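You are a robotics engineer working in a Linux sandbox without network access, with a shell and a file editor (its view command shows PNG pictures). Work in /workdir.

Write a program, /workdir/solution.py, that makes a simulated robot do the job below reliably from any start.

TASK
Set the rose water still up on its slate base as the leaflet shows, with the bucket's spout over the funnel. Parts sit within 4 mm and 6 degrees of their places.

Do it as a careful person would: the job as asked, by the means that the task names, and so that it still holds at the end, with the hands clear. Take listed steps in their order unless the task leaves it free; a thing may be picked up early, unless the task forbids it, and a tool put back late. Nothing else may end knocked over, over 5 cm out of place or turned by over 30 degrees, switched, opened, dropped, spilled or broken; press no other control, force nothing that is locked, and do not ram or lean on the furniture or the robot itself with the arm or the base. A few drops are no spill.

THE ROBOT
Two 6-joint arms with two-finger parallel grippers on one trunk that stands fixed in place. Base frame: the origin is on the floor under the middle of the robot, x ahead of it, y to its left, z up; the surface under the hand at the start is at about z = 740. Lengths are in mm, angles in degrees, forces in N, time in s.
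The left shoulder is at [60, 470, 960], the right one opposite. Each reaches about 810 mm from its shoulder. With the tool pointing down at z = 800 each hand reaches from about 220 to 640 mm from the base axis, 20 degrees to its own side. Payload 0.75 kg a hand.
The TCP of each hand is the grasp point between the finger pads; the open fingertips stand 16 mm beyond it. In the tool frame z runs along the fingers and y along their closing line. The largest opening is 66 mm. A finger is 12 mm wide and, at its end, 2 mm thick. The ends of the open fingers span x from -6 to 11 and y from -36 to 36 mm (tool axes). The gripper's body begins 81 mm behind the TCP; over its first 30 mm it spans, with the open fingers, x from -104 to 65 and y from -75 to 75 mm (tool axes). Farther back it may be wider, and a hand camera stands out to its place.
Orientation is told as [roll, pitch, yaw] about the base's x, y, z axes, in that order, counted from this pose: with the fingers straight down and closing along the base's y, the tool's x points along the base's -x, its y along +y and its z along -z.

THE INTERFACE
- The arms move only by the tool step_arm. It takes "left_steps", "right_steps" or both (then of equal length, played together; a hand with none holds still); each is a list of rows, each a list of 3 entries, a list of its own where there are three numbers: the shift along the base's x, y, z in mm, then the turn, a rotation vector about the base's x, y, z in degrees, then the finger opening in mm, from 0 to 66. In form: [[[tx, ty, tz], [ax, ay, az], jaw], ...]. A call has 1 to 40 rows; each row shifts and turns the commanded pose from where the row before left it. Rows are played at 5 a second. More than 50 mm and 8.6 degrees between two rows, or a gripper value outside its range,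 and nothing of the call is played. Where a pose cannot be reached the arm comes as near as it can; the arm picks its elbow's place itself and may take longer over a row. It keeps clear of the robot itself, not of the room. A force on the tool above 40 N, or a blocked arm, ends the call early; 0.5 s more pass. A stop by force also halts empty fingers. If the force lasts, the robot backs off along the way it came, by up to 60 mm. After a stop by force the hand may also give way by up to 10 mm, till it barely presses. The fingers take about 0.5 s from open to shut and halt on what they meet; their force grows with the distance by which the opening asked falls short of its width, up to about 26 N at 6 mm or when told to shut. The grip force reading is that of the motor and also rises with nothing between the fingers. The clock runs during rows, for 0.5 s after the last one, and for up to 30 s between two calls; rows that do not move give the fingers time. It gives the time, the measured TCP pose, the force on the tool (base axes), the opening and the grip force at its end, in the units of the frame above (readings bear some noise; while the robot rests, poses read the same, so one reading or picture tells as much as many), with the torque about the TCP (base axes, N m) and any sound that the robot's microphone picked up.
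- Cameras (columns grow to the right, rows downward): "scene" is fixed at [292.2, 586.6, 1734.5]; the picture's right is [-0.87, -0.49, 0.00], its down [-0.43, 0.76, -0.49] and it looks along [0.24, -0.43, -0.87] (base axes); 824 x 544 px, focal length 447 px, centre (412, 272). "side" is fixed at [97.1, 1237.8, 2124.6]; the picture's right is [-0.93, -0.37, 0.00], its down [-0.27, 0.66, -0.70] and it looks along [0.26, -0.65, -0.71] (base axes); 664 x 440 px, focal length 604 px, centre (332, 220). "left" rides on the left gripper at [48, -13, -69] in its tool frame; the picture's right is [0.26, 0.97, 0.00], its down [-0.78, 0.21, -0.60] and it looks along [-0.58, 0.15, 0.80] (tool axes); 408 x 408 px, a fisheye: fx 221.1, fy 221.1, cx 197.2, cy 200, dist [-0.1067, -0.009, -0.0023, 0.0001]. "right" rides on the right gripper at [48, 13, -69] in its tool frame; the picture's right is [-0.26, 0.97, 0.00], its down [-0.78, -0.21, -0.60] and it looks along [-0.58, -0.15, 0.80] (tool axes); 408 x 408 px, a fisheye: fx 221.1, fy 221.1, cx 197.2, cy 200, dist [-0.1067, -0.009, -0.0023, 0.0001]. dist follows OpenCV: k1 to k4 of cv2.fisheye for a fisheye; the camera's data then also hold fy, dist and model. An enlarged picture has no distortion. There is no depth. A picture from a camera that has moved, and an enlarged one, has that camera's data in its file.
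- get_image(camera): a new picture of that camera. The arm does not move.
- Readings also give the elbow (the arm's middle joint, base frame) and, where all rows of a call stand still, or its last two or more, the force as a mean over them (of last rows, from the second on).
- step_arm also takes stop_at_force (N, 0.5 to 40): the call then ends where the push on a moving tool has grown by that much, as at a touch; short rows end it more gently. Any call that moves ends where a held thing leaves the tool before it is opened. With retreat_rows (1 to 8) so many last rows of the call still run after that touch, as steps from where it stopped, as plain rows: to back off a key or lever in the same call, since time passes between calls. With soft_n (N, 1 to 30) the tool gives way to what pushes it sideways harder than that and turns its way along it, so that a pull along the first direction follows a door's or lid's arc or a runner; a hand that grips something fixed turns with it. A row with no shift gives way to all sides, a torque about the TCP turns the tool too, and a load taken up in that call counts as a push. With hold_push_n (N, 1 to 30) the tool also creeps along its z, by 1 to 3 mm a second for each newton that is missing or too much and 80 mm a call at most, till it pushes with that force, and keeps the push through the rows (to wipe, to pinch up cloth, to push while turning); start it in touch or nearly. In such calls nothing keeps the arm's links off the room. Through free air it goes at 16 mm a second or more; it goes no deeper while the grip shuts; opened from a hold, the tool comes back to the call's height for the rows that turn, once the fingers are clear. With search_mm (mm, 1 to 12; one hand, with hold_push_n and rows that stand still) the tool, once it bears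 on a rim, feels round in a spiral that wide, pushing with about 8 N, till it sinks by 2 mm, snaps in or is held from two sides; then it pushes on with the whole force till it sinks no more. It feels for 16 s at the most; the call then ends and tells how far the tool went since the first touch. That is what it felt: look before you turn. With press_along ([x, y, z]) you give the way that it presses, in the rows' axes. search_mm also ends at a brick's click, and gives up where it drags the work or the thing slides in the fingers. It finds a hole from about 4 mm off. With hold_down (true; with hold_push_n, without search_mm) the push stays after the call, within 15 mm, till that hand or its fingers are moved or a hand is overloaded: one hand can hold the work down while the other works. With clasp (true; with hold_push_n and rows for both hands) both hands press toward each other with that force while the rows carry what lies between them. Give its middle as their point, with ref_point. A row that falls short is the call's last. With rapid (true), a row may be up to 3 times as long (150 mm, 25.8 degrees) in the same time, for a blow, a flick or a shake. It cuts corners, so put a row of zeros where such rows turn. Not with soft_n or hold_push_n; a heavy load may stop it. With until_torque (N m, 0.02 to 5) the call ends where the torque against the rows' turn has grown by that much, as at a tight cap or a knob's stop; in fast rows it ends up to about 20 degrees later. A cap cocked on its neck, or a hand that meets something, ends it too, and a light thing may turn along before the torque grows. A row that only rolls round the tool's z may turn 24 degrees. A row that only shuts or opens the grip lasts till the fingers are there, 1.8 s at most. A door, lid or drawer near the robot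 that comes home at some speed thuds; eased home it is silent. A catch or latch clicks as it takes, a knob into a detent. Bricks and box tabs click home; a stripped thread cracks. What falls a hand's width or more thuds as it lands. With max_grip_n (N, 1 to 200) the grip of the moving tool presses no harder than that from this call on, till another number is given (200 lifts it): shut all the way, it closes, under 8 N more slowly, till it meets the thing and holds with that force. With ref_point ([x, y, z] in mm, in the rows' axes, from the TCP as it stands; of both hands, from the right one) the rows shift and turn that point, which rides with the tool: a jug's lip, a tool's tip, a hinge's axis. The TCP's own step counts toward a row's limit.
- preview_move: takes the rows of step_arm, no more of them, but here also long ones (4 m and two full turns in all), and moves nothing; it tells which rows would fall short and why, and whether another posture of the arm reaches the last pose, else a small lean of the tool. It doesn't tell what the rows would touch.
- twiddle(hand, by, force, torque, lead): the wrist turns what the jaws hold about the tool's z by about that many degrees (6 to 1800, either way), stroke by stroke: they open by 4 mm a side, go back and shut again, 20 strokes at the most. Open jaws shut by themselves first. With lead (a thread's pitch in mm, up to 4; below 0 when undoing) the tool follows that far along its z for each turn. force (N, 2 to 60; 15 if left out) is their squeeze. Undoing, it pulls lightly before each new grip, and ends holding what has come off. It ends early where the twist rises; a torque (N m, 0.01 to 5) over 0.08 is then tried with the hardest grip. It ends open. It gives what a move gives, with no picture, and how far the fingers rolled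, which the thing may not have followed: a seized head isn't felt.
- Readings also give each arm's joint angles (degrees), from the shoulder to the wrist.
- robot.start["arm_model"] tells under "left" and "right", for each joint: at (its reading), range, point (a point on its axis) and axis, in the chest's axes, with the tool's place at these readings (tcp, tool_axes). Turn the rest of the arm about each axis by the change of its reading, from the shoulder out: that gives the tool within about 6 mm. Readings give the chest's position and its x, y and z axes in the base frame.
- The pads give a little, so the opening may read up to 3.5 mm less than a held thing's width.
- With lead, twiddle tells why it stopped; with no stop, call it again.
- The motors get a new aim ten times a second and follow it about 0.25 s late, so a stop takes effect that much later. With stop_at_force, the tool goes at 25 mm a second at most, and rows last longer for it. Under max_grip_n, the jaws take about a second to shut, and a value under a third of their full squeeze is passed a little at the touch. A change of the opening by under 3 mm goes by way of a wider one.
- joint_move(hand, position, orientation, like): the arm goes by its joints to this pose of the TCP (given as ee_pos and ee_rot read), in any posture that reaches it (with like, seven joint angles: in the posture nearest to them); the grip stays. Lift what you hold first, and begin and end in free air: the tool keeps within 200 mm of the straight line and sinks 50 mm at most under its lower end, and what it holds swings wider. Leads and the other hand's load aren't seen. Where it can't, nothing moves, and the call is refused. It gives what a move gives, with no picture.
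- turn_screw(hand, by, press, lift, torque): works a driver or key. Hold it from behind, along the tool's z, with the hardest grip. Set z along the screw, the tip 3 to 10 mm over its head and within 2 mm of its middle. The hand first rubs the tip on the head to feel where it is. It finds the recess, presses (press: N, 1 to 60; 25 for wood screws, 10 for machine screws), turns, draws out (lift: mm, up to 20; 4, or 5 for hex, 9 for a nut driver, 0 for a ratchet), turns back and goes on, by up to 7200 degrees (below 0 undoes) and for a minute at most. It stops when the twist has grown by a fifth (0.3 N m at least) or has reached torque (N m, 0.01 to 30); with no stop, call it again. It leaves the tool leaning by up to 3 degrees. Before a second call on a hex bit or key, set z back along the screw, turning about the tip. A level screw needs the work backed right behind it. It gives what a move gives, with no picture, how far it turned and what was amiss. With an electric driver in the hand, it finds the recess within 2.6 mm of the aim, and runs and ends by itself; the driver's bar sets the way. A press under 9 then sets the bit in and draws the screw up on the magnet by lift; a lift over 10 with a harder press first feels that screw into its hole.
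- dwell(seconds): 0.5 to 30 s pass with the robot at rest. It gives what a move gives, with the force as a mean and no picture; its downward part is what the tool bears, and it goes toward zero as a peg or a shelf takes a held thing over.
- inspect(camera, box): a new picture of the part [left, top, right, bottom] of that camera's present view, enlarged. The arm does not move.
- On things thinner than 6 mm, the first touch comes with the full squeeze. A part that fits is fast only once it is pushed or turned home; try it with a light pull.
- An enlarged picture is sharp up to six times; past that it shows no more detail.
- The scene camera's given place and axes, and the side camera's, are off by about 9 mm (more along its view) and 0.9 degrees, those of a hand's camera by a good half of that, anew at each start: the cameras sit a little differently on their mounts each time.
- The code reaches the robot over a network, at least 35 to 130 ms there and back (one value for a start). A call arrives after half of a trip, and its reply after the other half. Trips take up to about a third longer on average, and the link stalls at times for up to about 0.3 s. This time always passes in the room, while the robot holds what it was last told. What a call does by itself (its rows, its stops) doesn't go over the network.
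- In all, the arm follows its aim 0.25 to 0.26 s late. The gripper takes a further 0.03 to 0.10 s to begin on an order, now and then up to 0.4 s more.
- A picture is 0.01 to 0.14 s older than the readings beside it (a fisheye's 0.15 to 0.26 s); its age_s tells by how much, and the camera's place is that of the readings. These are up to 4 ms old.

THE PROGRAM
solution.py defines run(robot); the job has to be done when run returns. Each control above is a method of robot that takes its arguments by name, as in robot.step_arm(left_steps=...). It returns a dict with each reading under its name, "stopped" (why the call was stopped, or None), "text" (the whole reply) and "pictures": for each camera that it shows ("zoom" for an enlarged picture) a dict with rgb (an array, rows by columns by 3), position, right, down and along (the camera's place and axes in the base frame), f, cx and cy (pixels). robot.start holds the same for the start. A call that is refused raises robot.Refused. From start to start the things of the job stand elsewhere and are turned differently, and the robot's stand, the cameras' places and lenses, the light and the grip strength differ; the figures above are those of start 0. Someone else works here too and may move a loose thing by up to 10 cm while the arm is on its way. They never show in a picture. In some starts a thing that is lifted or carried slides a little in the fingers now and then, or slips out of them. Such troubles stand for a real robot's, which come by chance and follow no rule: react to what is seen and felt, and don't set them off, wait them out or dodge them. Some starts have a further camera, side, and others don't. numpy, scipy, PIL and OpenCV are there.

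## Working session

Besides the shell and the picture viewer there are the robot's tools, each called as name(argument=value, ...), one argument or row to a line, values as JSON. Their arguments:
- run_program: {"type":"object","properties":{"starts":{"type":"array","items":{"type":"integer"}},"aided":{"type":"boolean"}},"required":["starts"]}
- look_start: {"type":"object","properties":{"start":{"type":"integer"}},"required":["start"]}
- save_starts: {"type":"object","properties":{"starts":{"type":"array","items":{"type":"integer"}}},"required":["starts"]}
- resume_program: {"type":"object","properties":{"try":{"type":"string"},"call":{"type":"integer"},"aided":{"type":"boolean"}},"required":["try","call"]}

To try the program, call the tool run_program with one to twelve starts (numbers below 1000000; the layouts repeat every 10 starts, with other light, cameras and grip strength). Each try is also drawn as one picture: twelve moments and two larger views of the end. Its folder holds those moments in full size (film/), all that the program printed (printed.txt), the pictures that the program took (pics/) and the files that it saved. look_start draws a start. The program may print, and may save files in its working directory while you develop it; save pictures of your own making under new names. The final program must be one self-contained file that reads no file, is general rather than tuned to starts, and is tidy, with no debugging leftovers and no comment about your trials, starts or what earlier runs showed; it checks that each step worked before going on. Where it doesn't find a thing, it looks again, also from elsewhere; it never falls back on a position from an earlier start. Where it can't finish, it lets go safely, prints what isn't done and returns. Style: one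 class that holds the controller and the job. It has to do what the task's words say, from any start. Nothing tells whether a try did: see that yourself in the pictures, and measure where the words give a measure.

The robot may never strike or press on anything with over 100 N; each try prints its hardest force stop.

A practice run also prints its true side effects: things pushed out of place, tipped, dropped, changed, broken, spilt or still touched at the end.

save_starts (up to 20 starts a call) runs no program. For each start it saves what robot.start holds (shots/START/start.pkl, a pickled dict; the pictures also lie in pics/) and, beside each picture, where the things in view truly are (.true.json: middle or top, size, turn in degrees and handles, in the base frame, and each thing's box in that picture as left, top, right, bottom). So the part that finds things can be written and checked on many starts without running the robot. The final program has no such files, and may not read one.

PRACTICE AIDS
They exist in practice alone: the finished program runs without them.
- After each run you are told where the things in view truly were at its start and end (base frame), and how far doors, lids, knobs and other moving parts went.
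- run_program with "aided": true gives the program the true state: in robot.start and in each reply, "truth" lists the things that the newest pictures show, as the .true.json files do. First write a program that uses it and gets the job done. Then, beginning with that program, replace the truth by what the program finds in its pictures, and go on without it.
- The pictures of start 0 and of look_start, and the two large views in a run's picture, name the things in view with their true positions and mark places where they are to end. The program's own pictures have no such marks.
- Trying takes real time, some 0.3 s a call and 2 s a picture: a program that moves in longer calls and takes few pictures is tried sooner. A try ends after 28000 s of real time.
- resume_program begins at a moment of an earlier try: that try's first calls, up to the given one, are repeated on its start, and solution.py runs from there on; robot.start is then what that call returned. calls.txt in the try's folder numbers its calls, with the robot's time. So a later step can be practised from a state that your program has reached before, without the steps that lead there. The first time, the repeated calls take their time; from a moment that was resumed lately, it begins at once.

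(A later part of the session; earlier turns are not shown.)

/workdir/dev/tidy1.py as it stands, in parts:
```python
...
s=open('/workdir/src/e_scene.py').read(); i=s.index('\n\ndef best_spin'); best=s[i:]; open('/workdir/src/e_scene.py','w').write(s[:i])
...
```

```bash
cd /workdir; sed -n 331,560p src/g_job.py
```

```text
            now = thing.pose @ own
            moved = norm(now[:3, 3] - tool[:3, 3]) > 25 or thing.pose[:3, 2] @ axis < .8
            if moved or np.isinf(planner.rate(arm, now[None], grip, thing, LIFT, 1.5)):
                raise Trouble(f"the {thing.name} needs another grip")
            self.reach(arm, grip.backed(now, back))
        for back, limits in ((12, (2.5, 1.8, 5)), (0, (2.2, 4, 2.2))):
            for _ in range(4):
                goal = grip.backed(thing.pose @ own, back)
                if np.all(np.abs(apply(inverse(goal), arm.tool.pose[:3, 3])) < limits):
                    break
                self.reach(arm, goal, 8, back > 0)
        self.work_jaws(arm, list(np.linspace(grip.opening, max(grip.width - 8, 0), 6)[1:]) + [0] * 3)
        thing.tried.append(tool)
        if not -5 < arm.opening - grip.width < 2.5:
            thing.loosen(spread(4, 6))
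            raise Trouble(f"the fingers did not close squarely on the {thing.name}")
        arm.held, arm.grip, arm.origin, thing.seated = thing, grip, thing.pose, False
        in_socket = scene.offset(thing, scene.seat(thing))[0] < 15
        scene.note_pinched(thing, arm)
        self.reach(arm, shift(EZ * (thing.kind.depth + HOVER if in_socket else LIFT)) @ arm.tool.pose, 10)
        self.find_in_hand(arm)

    def feel_grip(self, arm):
        """Makes sure that the thing is still between the fingers."""
        thing = arm.held
        if arm.opening < arm.grip.width - 6 and not self.look_at(arm.name, thing, slack=4):
            arm.held, thing.known = None, False
            thing.hand_to(None, spread(1, 1))
            raise Trouble(f"the {thing.name} left the fingers")

    def find_in_hand(self, arm):
        """Sees how the thing lies in the fingers; it may have slid, or swung about their closing line."""
        thing, tool = arm.held, arm.tool.pose
        self.feel_grip(arm)
        if self.look_at(arm.name, thing, slack=1.5):
            return
        pivot, pose, axes = apply(thing.pose, arm.grip.site[:3, 3]), thing.pose, both(tool[:3, :3])
        for angle in (0, 15, -15, 35, -35, 55, -55, 80, -80):
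            swung = nudge(pose, np.r_[0, 0, 0, tool[:3, 1] * angle * DEG], pivot)
            thing.put(swung, axes @ spread((4, 1, 4), (2, 8, 2)) @ axes.T, arm.tool, arm.tool)
            if self.look_at(arm.name, thing, bar=GOOD_FIND - .05):
                return
        thing.put(pose, axes @ spread((3, 1, 3), (2, 6, 2)) @ axes.T, arm.tool, arm.tool)
        if not any(self.look_at(name, thing, slack=3) for name in self.scene.fixed):
            raise Trouble(f"the {thing.name} was not seen in the hand")

    def let_go(self, arm):
        """Opens the fingers gently and draws the hand back along them."""
        thing, opening = arm.held, arm.grip.opening
        self.work_jaws(arm, list(np.linspace(max(arm.opening - 3, 0), opening, 5)) + [opening])
        arm.held = None
        thing.hand_to(None, spread(1.5, 2))
        poses = np.array([arm.grip.backed(arm.tool.pose, BACK + more) for more in (0, 15, 30)])
        room = np.minimum(self.planner.room(arm, arm.solve(poses), opening), 8)
        self.reach(arm, poses[np.argmax(np.where(in_range(arm.solve(poses)), room, -FAR))])

    def set_down(self, arm, pose):
        """Stands the held thing on a free spot."""
        thing, spin = arm.held, self.planner.choose_turn(arm, pose, HOVER)
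        if spin is None:
            raise Trouble(f"the {thing.name} cannot be set down as it lies in the hand")
        self.travel(arm, arm.solve((shift(EZ * HOVER) @ pose @ spin @ inverse(thing.local))[None])[0])
        for height in (6, 0, -.5, -1.5):
            if height > -1:
                self.find_in_hand(arm)
            self.reach(arm, shift(EZ * height) @ pose @ spin @ inverse(thing.local), 8, height > 0)
            if self.scene.offset(thing, pose)[1] < .8:
                break
        self.let_go(arm)
        thing.tried.clear()
        if not self.look_at(arm.name, thing, slack=3):
            thing.known = False

    def insert(self, arm):
        """Lowers the held thing into its socket in small steps, each checked by eye."""
        scene, thing = self.scene, arm.held
        depth = thing.kind.depth
        spin = self.planner.choose_turn(arm, scene.seat(thing), depth + HOVER)
        if spin is None:
            raise Trouble(f"the {thing.name} cannot be put in as it lies in the hand")

        def hand_at(height):
            return shift(EZ * height) @ scene.seat(thing) @ spin @ inverse(thing.local)

        self.travel(arm, arm.solve(hand_at(depth + HOVER)[None])[0])
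        for support in scene.supports(thing):
            support.loosen(spread((.4, .4, .02), (.02, .02, .1)))
        wanted, height = depth + HOVER, np.inf
        for _ in range(24):
            self.feel_grip(arm)
            seen = self.look_at_seat(arm.name, thing)
            if not seen[0] and wanted > depth:
                self.find_in_hand(arm)
            if wanted > depth and (wanted > depth + 10 or not all(seen)):
                views = [seen] + [self.look_at_seat(name, thing) for name in scene.fixed]
                if any(sights.count(False) > 1 and not any(sights) for sights in list(zip(*views))[1:]):
                    raise Trouble(f"the place for the {thing.name} is not where it was")
            before, (aside, height, lean) = height, scene.offset(thing, scene.seat(thing))
            inside = height < depth - 3 and aside < 3.5
            if lean > 20 * DEG:
                raise Trouble(f"the {thing.name} has turned in the fingers")
            if aside < 3.5 and height < (3.2 if wanted < -5 else 2.2):
                return self.let_go(arm)
            if wanted < depth and (height > before - 1 or not inside):
                wanted = wanted - 5 if height - wanted < 11 and aside < 2.5 + inside else depth + 5
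            elif inside:
                wanted = max(height - 22, min(wanted, 2) - 4)
            else:
                wanted = depth + 5 if height > depth + 9 or aside > 1.8 else depth - 7
            self.reach(arm, hand_at(wanted), 8, wanted > depth)
        raise Trouble(f"the {thing.name} does not go in")

    def check_seated(self, thing, cameras):
        """Whether the thing is seen to stand in its place."""
        scene = self.scene
        seen = [self.look_at_seat(name, thing, 2.5)[0] for name in cameras]
        if not any(seen):
            thing.known = False
        elif scene.is_home(thing):
            scene.note_seated(thing)
        return thing.seated

    def stow(self, arm):
        """Gets rid of the held thing gently: on a free spot, or else where it was taken from."""
        scene, thing = self.scene, arm.held
        aside, height, _ = scene.offset(thing, scene.seat(thing))
        if aside < 25 and height < thing.kind.depth + HOVER - 5:
            with suppress(Trouble):
                self.reach(arm, shift(EZ * (thing.kind.depth + HOVER - height)) @ arm.tool.pose, 8)
        for spot in [*self.planner.free_spots(thing), arm.origin]:
            if arm.held:
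                with suppress(Trouble):
                    self.set_down(arm, spot)

    def recover(self):
        """Leaves both hands empty and clear after a step has gone wrong."""
        for arm in self.scene.arms:
            with suppress(Trouble):
                if arm.held:
                    self.feel_grip(arm)
                    self.stow(arm)
            with suppress(Trouble):
                if arm.held:
                    self.let_go(arm)
                elif self.planner.room(arm, arm.joints[None], round(arm.opening))[0] < 3:
                    self.work_jaws(arm, [max(arm.jaw, min(OPEN, arm.opening + 14))] * 4)
                    self.reach(arm, arm.tool.pose @ shift(-EZ * BACK))

    def check_still(self):
        """Looks with the arms out of the way whether the slate and the parts on it are still in their places."""
        scene, slate = self.scene, self.scene.things["slate"]
        for arm in scene.arms:
            self.park(arm)
        for thing in [slate] + [part for part in scene.parts if part.seated]:
            if thing is slate or all(one.seated or one is slate for one in scene.supports(thing)):
                seen = [self.look_at(name, thing, slack=1.5) for name in scene.fixed]
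                if False in seen and not any(seen):
                    self.look_closely(thing)
                if thing is slate and not thing.known:
                    self.search(slate, 6)
                if thing is slate or thing.known and scene.is_home(thing):
                    continue
            thing.seated = False
            thing.hand_to(None, spread(1, 1))

    def install(self, thing):
        """Makes one move toward having a part in its place."""
        scene = self.scene
        self.review(thing)
        if not thing.known:
            raise Trouble(f"the {thing.name} was not found")
        if scene.offset(thing, scene.seat(thing))[0] < 4 and self.check_seated(thing, scene.fixed):
            return
        move = self.planner.next_move(thing)
        if move is None:
            if not self.look_closely(thing) or thing.centre[2] < LOOSE_TOP:
                self.forget(thing)
                self.scout_by_hand([thing], 1)
            raise Trouble(f"no grip takes the {thing.name} to its place")
        part, arm, grip, tool, stopover = move
        self.pick(part, arm, grip, tool)
        if stopover is None:
            self.insert(arm)
            self.check_seated(thing, [arm.name] + scene.fixed)
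        else:
            self.set_down(arm, stopover)

    def assemble(self):
        """Takes the first part that is not in its place, again and again, till a last look finds none."""
        tries = Counter()
        while todo := [part for part in self.scene.parts if not part.seated]:
            tries[todo[0]] += 1
            if tries[todo[0]] > TRIES:
                return
            try:
                self.install(todo[0])
                if todo[0].seated and len(todo) == 1:
                    self.check_still()
            except Trouble as trouble:
                print(trouble)
                self.recover()
                with suppress(Trouble):
                    self.check_still()

    def run(self):
        """Finds everything, then puts the parts together in the leaflet's order."""
        try:
            self.survey()
            self.assemble()
        except Trouble as trouble:
            print(trouble)
            self.recover()
        for arm in self.scene.arms:
            with suppress(Trouble):
                self.park(arm)
        missing = [part.name for part in self.scene.parts if not part.seated]
        print("Not in place: " + ", ".join(missing) if missing else "The still is set up.")
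```

```bash
cd /workdir; cat src/b_things.py; cat dev/lg.sh; cat dev/replay.py | head -80
```

```text
# ---------------------------------------------------------------------- things
# A thing's own frame has its origin under the middle of its foot, z up. Colours are shares of red, green and blue.

TABLE, BOARD = 740.0, 9.0
COPPER, BRASS, GREY = (.52, .30, .18), (.48, .37, .15), (.325, .333, .342)
WALNUT, BEECH, PINK = (.435, .318, .247), (.405, .338, .257), (.43, .27, .32)
AZIMUTHS = 48
SPINS = turns_about_z(np.arange(AZIMUTHS) * 360 / AZIMUTHS)


def ring(inner, outer, low, high, x, y=0, colour=None):
    return Lathe([(inner, low), (outer, low), (outer, high), (inner, high)], colour, x, y)


def upright(height, width):
    """A place to pinch on the thing's own axis: its frame (z along the round piece) and width."""
    return shift((0, 0, height)), width


class Kind:
    """What is known of a thing before it is seen.

    `on` names what it stands in when it is in place, and the point of that where each of its `feet` lies
    then; `depth` is how far it sinks in there. It looks the same after 1/`fold` of a turn about its axis
    (0: after any turn), and that turn matters to the hand and the job only if it is `keyed`. Its first
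    `core` solids, if any, look the same after more turns than that; the others are its detail. It is
    `two_ended` if it looks much the same upside down. Its measures hold to within `rough`.
    """

    def __init__(self, name, solids, grips=(), on=None, depth=0, feet=((0, 0, 0),), fold=0, core=0,
                 keyed=False, two_ended=False, step=1.5, rough=.15, **looks):
        self.name, self.grips, self.on, self.depth, self.feet = name, grips, on, depth, np.array(feet, float)
        self.turns = SPINS[::AZIMUTHS // fold] if keyed else SPINS
        self.fold, self.keyed, self.rough, self.shape = fold, keyed, rough, Shape(solids, step, **looks)
        self.core = Shape(solids[:core], step) if core else self.shape
        self.detail = Shape(solids[core:], step) if core and keyed else None
        self.core_fold = fold if not core else 0 if isinstance(solids[0], Lathe) else 2
        self.flip = frame(turn(EX * np.pi), 2 * self.shape.centre) if two_ended else None
        self.slender = isinstance(solids[0], Tube)
        self.skin = thin_out(self.shape.point, 9)
        self.broad_footed = isinstance(solids[0], Lathe) and solids[0].grid[1, 0, 0] > 10

    @lru_cache(64)
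    def rests(self, level):
        """Poses on a flat: upright (level 0), lying as it can by itself (1), or propped up anyhow (2)."""
        if level and not self.on:
            return []
        tilts = [0] if level == 0 else np.array([22, 45, 68, 90, 115, 180]) * DEG
        if level == 1:
            angles = np.arange(10, 151) * DEG
            heights = np.max((self.core.centre - self.core.point)[:, 1:] @ [np.sin(angles), np.cos(angles)], 0)
            tilts = [angles[k] for k in range(12, len(angles) - 12) if heights[k] <= heights[k - 12:k + 13].min()]
        poses = []
        for tilt in tilts:
            span = 2 * np.pi / (1 if tilt % np.pi else self.core_fold or np.inf)
            step = np.clip(10 / self.core.radius, 6 * DEG, 20 * DEG)
            for yaw in np.linspace(0, span, max(1, round(span / step)), endpoint=False):
                rotation = about("ZX", [yaw, tilt])
                lowest = np.min(self.core.point @ rotation[2])
                if rotation[0] @ self.shape.front <= 0:
                    poses.append(frame(rotation, np.r_[-rotation[:2] @ self.core.centre, -lowest]))
        return poses


def list_kinds():
    """The furniture of the job, then the parts in the leaflet's order."""
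    def board(name, holders):
        return Kind(name, [box((-125, 125), (-145, 145), (0, BOARD), BEECH)]
                    + [ring(a, b, BOARD, top, x, y) for a, b, top, x, y in holders], fold=1, core=1, step=3, rough=.8)

    posts = [box((24.5, 28.6), (-5, 5), (11, 45), None, frame(turn(EZ * k * 60 * DEG))) for k in range(6)]
    bend = np.linspace(0, np.pi / 2, 8)
    leg = [(60, 15)] + list(zip(41.6 + 18.4 * np.cos(bend), 21 + 18.4 * np.sin(bend)))
    tip = [(0, 0), (3.7, 0), (4.9, 1.8), (4.9, 15), (0, 15)]
    along_x, leaning = turn(EY * 90 * DEG), frame(turn(EX * 60 * DEG), (0, 0, 1.5))
    panels = (((-197, 198), (7.5, 268.5)), ((-197, 198), (94, 181.5)), ((-131, -65), (7.5, 268.5)),
              ((1, 67), (94, 268.5)), ((105, 194), (26, 65)))
    return [
        Kind("slate", [box((-150, 150), (-65, 65), (0, 17.7), GREY), ring(29.65, 33.15, 18, 28, -92),
                       ring(19.7, 23.2, 18, 23, -92), ring(22.5, 26, 18, 34, 28, colour=BRASS),
                       ring(22.75, 26.25, 18, 28, 100)], fold=1),
        board("boiler board", [(6, 10.5, 17, 18, -109)]),
        board("cooler board", [(19, 23, 17, -75, 85), (6, 10.5, 17, -104, -89), (6, 10.5, 17, 16, -89),
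                               (6, 10.5, 25, 90, -88)]),
        Kind("leaflet", [box((-206, 206), (3, 185), (0, 3)), box((-206, 206), (0, 300), (-3, 0), GREY, leaning)]
             + [box(xs, ys, (-1, .3), None, leaning) for xs, ys in panels],
             fold=1, step=4, rough=6, clarity=.8, front=leaning[:3, 2]),
        Kind("burner", [Lathe([(0, 0), (17.6, 0), (19, 2), (19, 20), (15, 24), (7.2, 24), (6.2, 22.3), (6.2, 10),
                               (0, 10)], GREY)],
             [upright(17, 38), upright(19.5, 38), upright(12, 38)], {"slate": (-92, 0, 18)}, 5),
        Kind("wick holder", [Lathe([(0, 0), (3.9, 0), (5.4, 2.5), (5.4, 11.2), (8, 11.2), (8, 21.5), (7.4, 22.3),
                                    (3.3, 22.3), (3.3, 25.3), (2.6, 27), (0, 27)], BRASS)],
             [upright(17.5, 16), upright(21, 16)], {"burner": (0, 0, 12.8)}, 11.2, step=.8),
        Kind("stand", [Lathe([(24.5, 0), (27.5, 0), (29, 2), (29, 12), (24.5, 12)]),
                       Lathe([(23.1, 44), (29, 44), (29, 56), (24.5, 56), (23.1, 54)], GREY)] + posts,
             [upright(50, 58)], {"slate": (-92, 0, 18)}, 10, fold=6, two_ended=True, clarity=.8),
        Kind("pot", [Lathe([(0, 0), (21.2, 0), (22.5, 2), (22.5, 11.7), (32, 11.7), (40.8, 19.3), (44, 32.5),
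                            (41.1, 46.8), (33.2, 56.8), (26, 62), (26, 78), (24.7, 78), (23.4, 75.4), (23.4, 62.3),
                            (20, 62.3), (20, 60), (0, 30)], COPPER)],
             [upright(71, 52), upright(75, 52)], {"stand": (0, 0, 44.3)}, 11.7),
        Kind("sieve", [Lathe([(0, 0), (21.9, 0), (22.8, 1.5), (22.8, 3), (3, 3), (3, 16), (6, 16), (6, 25.7),
                              (4.7, 27), (0, 27)], COPPER)],
             [upright(21.5, 12), upright(25, 12)], {"pot": (0, 0, 62)}, 16),
        Kind("column", [Lathe([(21.1, 0), (21.3, 0), (22.5, 2), (22.5, 11.8), (26, 11.8), (26.3, 14), (26.3, 69),
                               (26, 72), (24.7, 72), (23.4, 70), (23.4, 27.5), (21.1, 27.5)], COPPER)],
             [upright(61, 52), upright(42, 52)], {"pot": (0, 0, 66.2)}, 11.8, two_ended=True),
        Kind("basket", [Lathe([(0, 0), (20.6, 0), (22.5, 2.6), (22.5, 28.2), (0, 28.2)], (.37, .315, .315)),
                        Lathe([(0, 28), (3, 28), (3, 47), (6, 47), (6, 56.8), (5.1, 58), (0, 58)])],
             [upright(52.5, 12), upright(56, 12), upright(18, 45)], {"column": (0, 0, 26.2)}, 45.8, clarity=.8),
        Kind("dome", [Lathe([(20, 0), (21.3, 0), (22.5, 1.8), (22.5, 11.9), (26, 11.9), (28.7, 19.2), (29, 27.3),
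                             (25.2, 36.7), (18.4, 42.8), (9.5, 50), (9.5, 62), (7.5, 62), (5.6, 59.6), (5.6, 45),
                             (20, 30)], COPPER)],
             [upright(56.5, 19), upright(60, 19), upright(24, 58)], {"column": (0, 0, 60.1)}, 11.9),
        Kind("bottle", [Lathe([(0, 0), (18.7, 0), (22, 2.4), (22, 60.2), (19.2, 70.2), (8.8, 78.5), (8.8, 92),
                               (6.1, 92), (6.1, 70), (0, 70)]), ring(21, 22.25, 16, 56, 0, colour=PINK)],
             [upright(85.5, 17.6), upright(89.5, 17.6), upright(50, 44)], {"slate": (100, 0, 18)}, 10),
        Kind("funnel", [Lathe([(0, 0), (4, 0), (5.4, 3.3), (5.4, 16.3), (22, 34), (22, 43), (20.4, 43), (20.4, 34.5),
                               (2.7, 17.2), (0, 17.2)], GREY)],
             [upright(38.5, 44)], {"bottle": (0, 0, 72)}, 20),
        Kind("pillar", [Lathe([(0, 0), (20.6, 0), (21.8, 1.8), (21.8, 22.6), (15.9, 33.9), (15.9, 112.4), (26, 124.2),
                               (26, 136), (19.7, 136), (18.3, 134.4), (18.3, 127), (0, 127)], WALNUT)],
             [upright(130, 52), upright(100, 31.8), upright(72, 31.8)], {"slate": (28, 0, 18)}, 16,
             two_ended=True),
        Kind("bucket", [Lathe([(0, 0), (16, 0), (17.5, 2), (17.5, 10.2), (29, 10.2), (29, 78), (29.6, 78.8),
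                               (29.6, 82), (29, 83), (27.1, 83), (27.1, 12), (0, 12)], COPPER),
                        Tube([(34, 19.1), (62.2, 16.35), (69.5, 13.15), (72.2, 6.5)], 3.35),
                        Tube([(28, 19.7), (34, 19.1)], 4.4)],
             [upright(70, 58), upright(48, 58)], {"pillar": (0, 0, 125.3)}, 10.7, fold=1, core=1, keyed=True),
        Kind("coil", [Lathe([(0, 0), (23.6, 0), (25.5, 2.4), (25.5, 3.9), (24.8, 4), (24.8, 57), (21.2, 61),
                             (18.3, 56), (18.3, 5), (0, 5)], COPPER),
                      Lathe([(0, 66.4), (4, 66.4), (9.5, 75.8), (9.5, 93), (7.4, 93), (5.4, 90.2), (5.4, 82),
                             (0, 82)], BRASS)],
             [upright(86, 19), upright(90.5, 19), upright(38, 49.6)], {"bucket": (0, 0, 14.2)}, 68.8,
             clarity=.85, vague=(52, 70)),
        Kind("pipe", [Tube([(-x, z) for x, z in leg] + leg[::-1], 5.9, COPPER),
                      Lathe(tip, x=-60), Lathe(tip, x=60)],
             [(frame(along_x, (0, 0, 39.4)), 12), (shift((-60, 0, 21)), 12), (shift((60, 0, 21)), 12)],
             {"dome": (0, 0, 51), "coil": (0, 0, 82.5)}, 11.5, ((-60, 0, 0), (60, 0, 0)), fold=2, keyed=True),
    ]
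#!/bin/bash
# lg.sh run from to  (patterns)
sed -n "/$2/,/${3:-ZZZZ}/p" /workdir/runs/$1/log.txt | sed 's/  */ /g; s/\[ /[/g; s/ \]/]/g; s/ rows / r/; s/<run_path>.Trouble: //; s/^ *\([0-9]*\)\/ *[0-9]*/\1/' | cut -c1-${W:-200}
"""usage: from replay import *; b, robot = load('011_start39'[, 'pot'])  -> builder + robot that replays recorded replies"""
import sys, os, pickle, glob, types, cv2, numpy as np
class Diverged(BaseException): pass
class Robot:
    class Refused(Exception): pass
    def __init__(s, run, first=0, last=1e9):
        d = f'/workdir/runs/{run}'; s.rec, s.last = {}, last; f = open(d + '/rec.pkl', 'rb'); zs = []
        s.start = pickle.load(open(d + '/start.pkl', 'rb')) if os.path.exists(d + '/start.pkl') else None
        while True:
            try: r = pickle.load(f)
            except EOFError: break
            s.rec[r[0]] = r
            if r[1] == 'inspect': zs.append(r[0])
        files = sorted(glob.glob(d + '/pics/*_zoom.png'), key=lambda p: int(p.split('/')[-1].split('_')[0]))
        s.files = dict(zip(zs, files[-len(zs):])); s.n = first
    def data(s, n):
        p = dict(s.rec[n][3]['pictures']['zoom']); p['rgb'] = cv2.imread(s.files[n])[:, :, ::-1].copy(); return p
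    def __getattr__(s, name):
        def call(**k):
            s.n += 1
            if s.n > s.last or s.n not in s.rec or s.rec[s.n][1] != name or k.get('camera') != s.rec[s.n][2].get('camera'): raise Diverged(s.n, name)
            rep = dict(s.rec[s.n][3])
            if name == 'inspect': rep['pictures'] = {'zoom': s.data(s.n)}
            return rep
        return call
def load(run, ck=None, last=1e9):
    d = f'/tmp/rp_start{run.split("start")[-1]}'; os.makedirs(d + '/ov', exist_ok=True); os.chdir(d)
    m = types.ModuleType('<run_path>'); sys.modules['<run_path>'] = m
    exec(compile(open('/workdir/dev/lib.py').read() + open('/workdir/dev/wrap.py').read(), '/workdir/solution.py', 'exec'), m.__dict__)
    r = Robot(run, 0, last); spy = m.Spy(r)
    if ck:
        u = m.Upk(open(f'/workdir/runs/{run}/ck_{ck}.pkl', 'rb')); u.robot = spy; spy.n, dd = u.load(); r.n = spy.n; b = m.Dev.__new__(m.Dev); b.__dict__ = dd; m.patch(b)
    else: b = m.Dev(spy)
    return m, b, r
```

```bash
cd /workdir; grep -n -i "funnel" runs/027_start169/log.txt | sed 's/  */ /g' | cut -c1-190 | head -70; cat dev/t_crop.py; cat dev/wrap.py
```

```text
41: 65/ 10 0025_scene | funnel + q0.56 s1.00 x1 d0.6
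42: 65/ 10 >> found funnel L1 [610.9 633.4 755. ] tilt 57 q0.57 -> True 0.56
85: 109/ 16 funnel [ 321.4 1133.4 -6. ] tilt 57/0
92: 111/ 16 0051_scene | stand + q0.73 s1.00 x0 d0.0 | sieve + q0.64 s1.00 x0 d0.0 | column + q0.71 s1.00 x0 d0.0 | basket + q0.74 s1.00 x0 d0.0 | dome + q0.76 s1.00 x1 d0.0 | funnel + q0.57
128: 146/ 21 0075_scene | stand + q0.75 s1.00 x0 d0.0 | sieve + q0.62 s1.00 x0 d0.0 | column + q0.71 s1.00 x0 d0.0 | basket + q0.74 s1.00 x1 d0.1 | dome + q0.74 s0.67 x1 d0.0 | funnel + q0.5
167: 181/ 24 0101_scene | stand + q0.78 s1.00 x0 d0.0 | sieve + q0.72 s1.00 x0 d0.0 | column + q0.69 s1.00 x0 d0.1 | basket + q0.71 s1.00 x1 d0.1 | dome + q0.78 s0.72 x1 d0.0 | funnel + q0.5
209: 216/ 28 0127_scene | sieve + q0.67 s1.00 x0 d0.0 | column + q0.70 s1.00 x0 d0.0 | basket + q0.77 s1.00 x1 d0.0 | dome + q0.77 s0.69 x1 d0.0 | funnel + q0.57 s1.00 x0 d0.0
249: 256/ 32 0154_scene | sieve + q0.67 s1.00 x0 d0.0 | column + q0.72 s1.00 x0 d0.0 | basket + q0.77 s1.00 x1 d0.0 | dome + q0.75 s1.00 x1 d0.0 | funnel + q0.57 s1.00 x0 d0.0
289: 292/ 37 0181_scene | column + q0.72 s1.00 x0 d0.0 | basket + q0.75 s1.00 x1 d0.0 | dome + q0.78 s1.00 x0 d0.0 | funnel + q0.58 s1.00 x1 d0.1
331: 327/ 41 0207_scene | basket + q0.69 s1.00 x2 d0.0 | dome + q0.75 s1.00 x0 d0.0 | funnel + q0.55 s1.00 x1 d0.1
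373: 365/ 46 0235_scene | dome + q0.75 s1.00 x0 d0.0 | funnel + q0.57 s1.00 x0 d0.0
412: 399/ 51 0261_scene | funnel + q0.48 s1.00 x0 d0.0
451: 435/ 55 >> CHECKPOINT funnel call 287
452: 437/ 55 0288_scene | funnel + q0.56 s1.00 x0 d0.0
453: 438/ 56 planned funnel ('funnel', None)
455: 438/ 56 >> PICK funnel left width 44 tilt 45 cost 0.0 at [612.5 647.6 755. ] q [13.5 49.6 69.9 12.2 49.4 86.7]
458: 444/ 56 0292_left | funnel - q0.04 s1.00
459: 444/ 56 0293_left | funnel - q0.09 s1.00
460: 444/ 56 >> TROUBLE the funnel is not where it was
478: 459/ 58 >> CHECKPOINT funnel2 call 309
480: 463/ 59 0311_scene | funnel - q0.11 s0.87
481: 464/ 59 0312_side | funnel - q0.05 s0.87
482: 465/ 59 0313_scene | funnel - q0.24 s0.64
483: 466/ 59 0314_side | funnel - q0.08 s0.96
485: 470/ 60 0316_scene | funnel - q0.28 s1.00
486: 470/ 60 >> found funnel L1 [632.4 633. 755.2] tilt 57 q0.55 -> False 0.55
487: 471/ 60 0317_scene | funnel - q0.30 s1.00
488: 471/ 60 >> found funnel L1 [603.8 632.7 755.1] tilt 57 q0.42 -> False 0.42
489: 471/ 60 0318_scene | funnel + q0.56 s1.00 x0 d0.2
490: 471/ 60 >> found funnel L1 [612.3 647.8 755. ] tilt 57 q0.57 -> True 0.56
491: 472/ 60 planned funnel ('funnel', None)
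492: 472/ 60 >> PICK funnel left width 44 tilt 45 cost 0.0 at [612.5 647.7 755. ] q [13.5 49.6 69.9 12.3 49.3 86.7]
494: 476/ 61 0320_left | funnel - q0.05 s1.00
495: 476/ 61 0321_left | funnel - q0.13 s1.00
496: 476/ 61 >> TROUBLE the funnel is not where it was
514: 490/ 63 >> CHECKPOINT funnel3 call 337
516: 492/ 63 0339_scene | funnel - q0.10 s0.88
517: 493/ 64 0340_side | funnel - q0.04 s0.86
518: 494/ 64 0341_scene | funnel - q0.20 s0.81
519: 495/ 64 0342_side | funnel - q0.06 s0.95
521: 496/ 64 0344_scene | funnel - q0.30 s1.00
522: 496/ 64 >> found funnel L1 [632.7 633. 755.1] tilt 57 q0.55 -> False 0.55
523: 498/ 65 0345_scene | funnel - q0.36 s1.00
524: 498/ 65 >> found funnel L2 [572.5 660.6 757.1] tilt 49 q0.42 -> False 0.42
528: 507/ 66 0349_left | funnel + q0.48 s1.00 x8 d8.8
529: 507/ 66 >> found funnel L1 [635.7 623.2 756.5] tilt 71 q0.38 -> True 0.48
530: 507/ 67 planned funnel ('funnel', None)
531: 507/ 67 >> PICK funnel left width 44 tilt 45 cost 1.2 at [639.3 631.3 757.2] q [ 5.6 54.5 64. 33.2 54. 69.1]
533: 510/ 67 0351_left | funnel - q0.03 s1.00
534: 510/ 67 0352_left | funnel - q0.08 s1.00
535: 510/ 67 >> TROUBLE the funnel is not where it was
553: 525/ 69 >> CHECKPOINT funnel4 call 368
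555: 528/ 69 0370_scene | funnel - q0.11 s0.88
556: 528/ 70 0371_side | funnel - q0.05 s0.88
557: 529/ 70 0372_scene | funnel - q0.22 s0.66
558: 530/ 70 0373_side | funnel - q0.07 s0.93
560: 532/ 71 0375_scene | funnel - q0.27 s1.00
561: 532/ 71 >> found funnel L1 [603.9 633. 755.2] tilt 56 q0.52 -> False 0.52
562: 533/ 71 0376_scene | funnel - q0.30 s1.00
563: 533/ 71 >> found funnel L1 [632.7 633. 755.1] tilt 57 q0.56 -> False 0.56
564: 534/ 71 0377_scene | funnel - q0.28 s1.00
565: 534/ 71 >> found funnel L1 [632.5 633.3 755.1] tilt 57 q0.55 -> False 0.55
567: 536/ 72 0379_side | funnel - q0.35 s1.00
568: 536/ 72 >> found funnel L1 [550. 445.3 761.1] tilt 66 q0.45 -> False 0.45
569: 537/ 72 0380_side | funnel - q0.37 s1.00
570: 537/ 72 >> found funnel L1 [539.3 444.9 760.8] tilt 66 q0.45 -> False 0.45
571: 537/ 72 0381_side | funnel - q0.31 s1.00
572: 537/ 72 >> found funnel L1 [508.6 444.7 760.6] tilt 66 q0.44 -> False 0.44
573: 538/ 72 0382_side | funnel - q0.33 s1.00
574: 538/ 72 >> found funnel L2 [548.2 442.4 754.2] tilt 66 q0.45 -> False 0.45
# t_crop.py last run:x,y,z ... : crops of survey pictures around points
from replay import *
tiles=[]
for arg in sys.argv[2:]:
    run,pts=arg.split(':'); pts=[np.array([[float(v) for v in p.split(',')]]) for p in pts.split('/')]
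    m,b,r=load(run,None,int(sys.argv[1])); pics=[]; oph=m.Dev.photograph
    def ph(s,name,box,patch=None):
        p=oph(s,name,box,patch)
        if patch is not None and patch[1][0]<200: pics.append((p,p.camera.pose.copy()))
        return p
    m.Dev.photograph=ph
    try: b.survey()
    except Diverged: pass
    for pt in pts:
        done=set()
        for p,pose in pics:
            c=m.apply(m.inverse(pose),pt)
            if p.shows(c,50)[0] and p.camera not in done:
                done.add(p.camera); x,y=p.pixels(c)[0]; h=int(110*p.f/c[0,2]); im=cv2.resize(cv2.getRectSubPix(p.rgb[:,:,::-1].copy(),(2*h,2*h),(float(x),float(y))),(330,330),interpolation=cv2.INTER_CUBIC); cv2.putText(im,run[9:]+' '+p.tag,(3,14),0,.5,(0,0,255)); tiles.append(im)
tiles+=[0*tiles[0]]*(-len(tiles)%3); cv2.imwrite('/workdir/view/a.png',np.vstack([np.hstack(tiles[i:i+3]) for i in range(0,len(tiles),3)]))


# ---- dev wrapper
import os, sys, types, pickle, time, json, glob, traceback
np.set_printoptions(precision=1, suppress=True, linewidth=200)
CONF = json.load(open('/workdir/dev/conf.json'))
START = int(os.getcwd().split('start')[-1])
LOG = open('log.txt', 'w', buffering=1)
T0 = time.time(); REC = open('rec.pkl', 'wb')
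def log(*a): print('%4.0f/%3.0f' % (time.time() - T0, time.process_time()), *a, file=LOG)
KINDS = list_kinds(); list_kinds = lambda: KINDS
class Pk(pickle.Pickler):
    def persistent_id(s, o):
        if isinstance(o, Kind): return ('k', KINDS.index(o))
        if isinstance(o, Shape): return ('s', [k.shape for k in KINDS].index(o))
        if isinstance(o, Spy): return ('r', 0)
class Upk(pickle.Unpickler):
    def persistent_load(s, p): return KINDS[p[1]] if p[0] == 'k' else KINDS[p[1]].shape if p[0] == 's' else s.robot
    def find_class(s, m, n): return globals()[n] if n in globals() and not m.startswith(('numpy', 'scipy')) else super().find_class(m, n)
class Spy:
    def __init__(s, r): s.r, s.start, s.Refused, s.n = r, r.start, r.Refused, 0
    def __getattr__(s, name):
        def call(**k):
            s.n += 1
            try: rep = getattr(s.r, name)(**k)
            except s.Refused as e: log('REFUSED', name, e); raise
            REC.write(pickle.dumps((s.n, name, k, {a: ({c: {x: y for x, y in p.items() if x != 'rgb'} for c, p in b.items()} if a == 'pictures' else b) for a, b in rep.items() if a != 'text'}))); REC.flush()
            if name in ('step_arm', 'joint_move'):
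                h = k.get('hand') or ('left' if 'left_steps' in k else 'right'); rows = k.get(h + '_steps', [])
                log(f'#{s.n} {h[0]} rows {len(rows)} pos', np.array(rep[h + '_ee_pos']), 'F', np.array(rep[h + '_ft_force']), 'w', rep[h + '_grip_width'], rep['stopped'] or '', [l for l in rep.get('text', '').split('\n') if 'ound' in l or 'heard' in l] or '')
            return rep
        return call
CUR = dict(pic=None, im=None, name='', line='')
def flush_pic():
    if CUR['im'] is not None: cv2.imwrite(f"ov/{CUR['name']}.jpg", CUR['im']); log('  ' + CUR['name'], CUR['line'])
    CUR.update(pic=None, im=None, line='')
def mark(pic, fit, ok):
    if CUR['pic'] is not pic:
        flush_pic(); CUR.update(pic=pic, im=pic.rgb[:, :, ::-1].copy(), name=pic.tag)
    if fit is not None and hasattr(fit, 'outline'):
        for a, b in fit.outline.pixels.astype(int):
            if 0 <= a < pic.size[0] and 0 <= b < pic.size[1]: CUR['im'][b, a] = (0, 255, 0) if ok else (0, 0, 255)
_track, _fingers, _near, _take, _surprise, LAST = Scene.track, Scene.find_fingers, fit_near, Scene.take_in, Filter.surprise, {}
def fit_near(*a):
    f = LAST['fit'] = _near(*a)
    if hasattr(f, 'pose'): f.outline = Outline(a[0], a[1], f.pose, a[4], 170)
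    return f
def surprise(s, *a):
    x = _surprise(s, *a); LAST.setdefault('x', x); return x
def take_in(s, t, pic, fit):
    LAST.pop('x', 0); ok = _take(s, t, pic, fit); fit.surprise = LAST['x']
    if ok: t.quality = fit.quality
    return ok
Filter.surprise, Scene.take_in = surprise, take_in
def track(s, pic, t, *a):
    LAST['fit'] = None; was = t.centre; ok = _track(s, pic, t, *a); f = LAST['fit']
    mark(pic, f, ok)
    if f is not None: CUR['line'] += ' | %s %s q%.2f s%.2f' % (t.name[:7], {True: '+', False: '-', None: '?'}[ok], f.quality, f.share) + (' x%.0f d%.1f' % (f.surprise, norm(t.centre - was)) if hasattr(f, 'surprise') else '')
    return ok
def fingers(s, pic, arm):
    ok = _fingers(s, pic, arm); f = LAST['fit']; mark(pic, f, ok); CUR['line'] += ' fingers q%.2f cam %s' % (f.quality, arm.camera.local[:3, 3]); return ok
Scene.track, Scene.find_fingers = track, fingers
def _init(s, text): Exception.__init__(s, text); flush_pic(); log('>> TROUBLE', text)
Trouble.__init__ = _init
_disc = Scene.discover
def discover(s, pics, things, level, bar):
    for t in _disc(s, pics, things, level, bar):
        text = f'found {t.name} L{level} {t.centre} tilt {np.degrees(np.arccos(t.pose[2, 2])):.0f} q{t.quality:.2f}'
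        yield t
        flush_pic(); log('>>', text, '->', t.known, '%.2f' % t.quality)
Scene.discover = discover
def dkey(n):
    if 'board' in n: return n.replace(' parts', '')
    return next(k for k in ('slate', 'stand', 'pot', 'burner', 'wick holder', 'sieve', 'column', 'basket', 'dome', 'bottle', 'funnel', 'pillar', 'bucket', 'coil', 'pipe', '') if k in n)
class Dev(StillBuilder):
    def trace(s, text): flush_pic(); log('>>', text)
    def photograph(s, name, box, patch=None):
        p = super().photograph(name, box, patch); p.tag = '%04d_%s' % (s.robot.n, name); return p
    def save(s, tag):
        with open(f'ck_{tag}.pkl', 'wb') as f: Pk(f).dump((s.robot.n, s.__dict__))
        s.trace(f'CHECKPOINT {tag} call {s.robot.n}')
    def report(s):
        tr = {dkey(t['name']): t for f in glob.glob(f'/workdir/shots/{START % 10}/pics/*.true.json') for t in json.load(open(f))['things']}; out = []
        for n, t in s.scene.things.items():
            if not t.known: out.append(n + ' MISSING'); continue
            if n not in tr: log(n, t.centre); continue
            P = apply(t.pose, t.shape.point); e = (P.min(0) + P.max(0)) / 2 - tr[n]['centre'] if tr[n]['tilt'] > 2 else t.centre - tr[n]['centre']
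            tilt = np.degrees(np.arccos(t.pose[2, 2])); log(n, e, 'tilt %.0f/%.0f' % (tilt, tr[n]['tilt']))
            if norm(e) > 22 or abs(tilt - tr[n]['tilt']) > 6: out.append('%s %s t%.0f/%.0f' % (n, e, tilt, tr[n]['tilt']))
        print('survey %.0fs cpu %.0f' % (time.time() - T0, time.process_time()), out)
    def align(s, name):
        s.trace('ALIGN ' + name); super().align(name)
    def survey(s):
        if not getattr(s, 'surveyed', False): super().survey(); s.surveyed = True; s.report()
    def install(s, t):
        tag = t.name.split()[0]; k = s.__dict__.setdefault('cks', Counter()); k[tag] += 1
        s.save(tag + (str(k[tag]) if k[tag] > 1 else ''))
        if t.name == CONF.get('stop') or time.time() - T0 > CONF.get('limit', 1e9): raise KeyError('dev stop')
        super().install(t)
    def look_at_seat(s, name, t, *a):
        seen = super().look_at_seat(name, t, *a); o = s.scene.offset(t, s.scene.seat(t)); w = sys._getframe(1).f_locals.get('wanted')
        s.trace(('check' if a else f'wanted {w:.1f}' if w is not None else 'far') + f' aside {o[0]:.1f} height {o[1]:.1f} lean {o[2] / DEG:.1f} seen {seen}'); return seen
    def check_still(s):
        super().check_still(); s.trace('STILL ' + ' '.join('%s %.1f/%.1f/%.1f' % (t.name[:4], *(np.array(s.scene.offset(t, s.scene.seat(t))) * [1, 1, 1 / DEG])) for t in s.scene.parts if t.seated))
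    def pick(s, t, arm, grip, tool):
        s.trace(f'PICK {t.name} {arm.name} width {grip.width} tilt {grip.tilt / DEG:.0f} cost {grip.cost:.1f} at {t.centre} q {arm.solve(tool[None])[0] / DEG}')
        super().pick(t, arm, grip, tool)
        own = inverse(tool) @ s.planned; d = twist_between(own, t.local, apply(own, grip.site[:3, 3]))
        s.trace(f'in hand: shift {d[:3]} turn {d[3:] / DEG} width {arm.opening}')
_plan = Planner.next_move
def plan(s, t):
    r = _plan(s, t); Dev.planned = r and r[0].pose.copy(); log('planned', t.name, 'NOTHING' if r is None else (r[0].name, None if r[4] is None else r[4][:3, 3])); return r
Planner.next_move = plan
_ends = Scene.check_ends
def ends(s, pic, t, fit):
    was = t.pose; _ends(s, pic, t, fit); log('ends', t.name, 'q%.2f other %.2f' % (fit.quality, LAST['fit'].quality), 'FLIPPED' * int(was[:3, 2] @ t.pose[:3, 2] < 0)); LAST['fit'] = fit
Scene.check_ends = ends
def patch(b):
    b.planner.__dict__.setdefault('open', set()); b.scene.__dict__.setdefault('misses', Counter())
    for t in b.scene.things.values(): t.__dict__.setdefault('hints', []); t.__dict__.setdefault('tried', [])
def run(robot):
    os.makedirs('ov', exist_ok=True); robot = Spy(robot)
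    m = types.ModuleType(__name__); m.__dict__.update(globals()); sys.modules[__name__] = m
    if CONF.get('resume'):
        u = Upk(open(CONF['resume'] if isinstance(CONF['resume'], str) else CONF['resume'][str(START)], 'rb')); u.robot = robot; robot.n, d = u.load(); b = Dev.__new__(Dev); b.__dict__ = d
        patch(b)
    else: b = Dev(robot); pickle.dump(robot.start, open('start.pkl', 'wb'))
    try: b.run()
    except Exception: traceback.print_exc(limit=-3)
    flush_pic(); print('end %.0fs cpu %.0f calls %d seated' % (time.time() - T0, time.process_time(), robot.n), sum(t.seated for t in b.scene.parts))
```

```bash
cd /workdir; python - <<'E'
import cv2,numpy as np,glob
d='runs/027_start169/'
ims=[cv2.imread(d+'ov/%s.jpg'%n) for n in ('0025_scene','0292_left','0349_left')]
f=sorted(glob.glob(d+'pics/*_zoom.png'))
ims.append(cv2.imread(f[0]))
ims=[cv2.resize(i,(int(i.shape[1]*400/i.shape[0]),400)) for i in ims]
cv2.imwrite('view/a.png',np.hstack(ims))
E
cp view/a.png view/b.png; cd dev; export OMP_NUM_THREADS=1 OPENBLAS_NUM_THREADS=1; python t_crop.py 14 027_start169:291,-484,760/612,640,755
```

```text
(no output)
```

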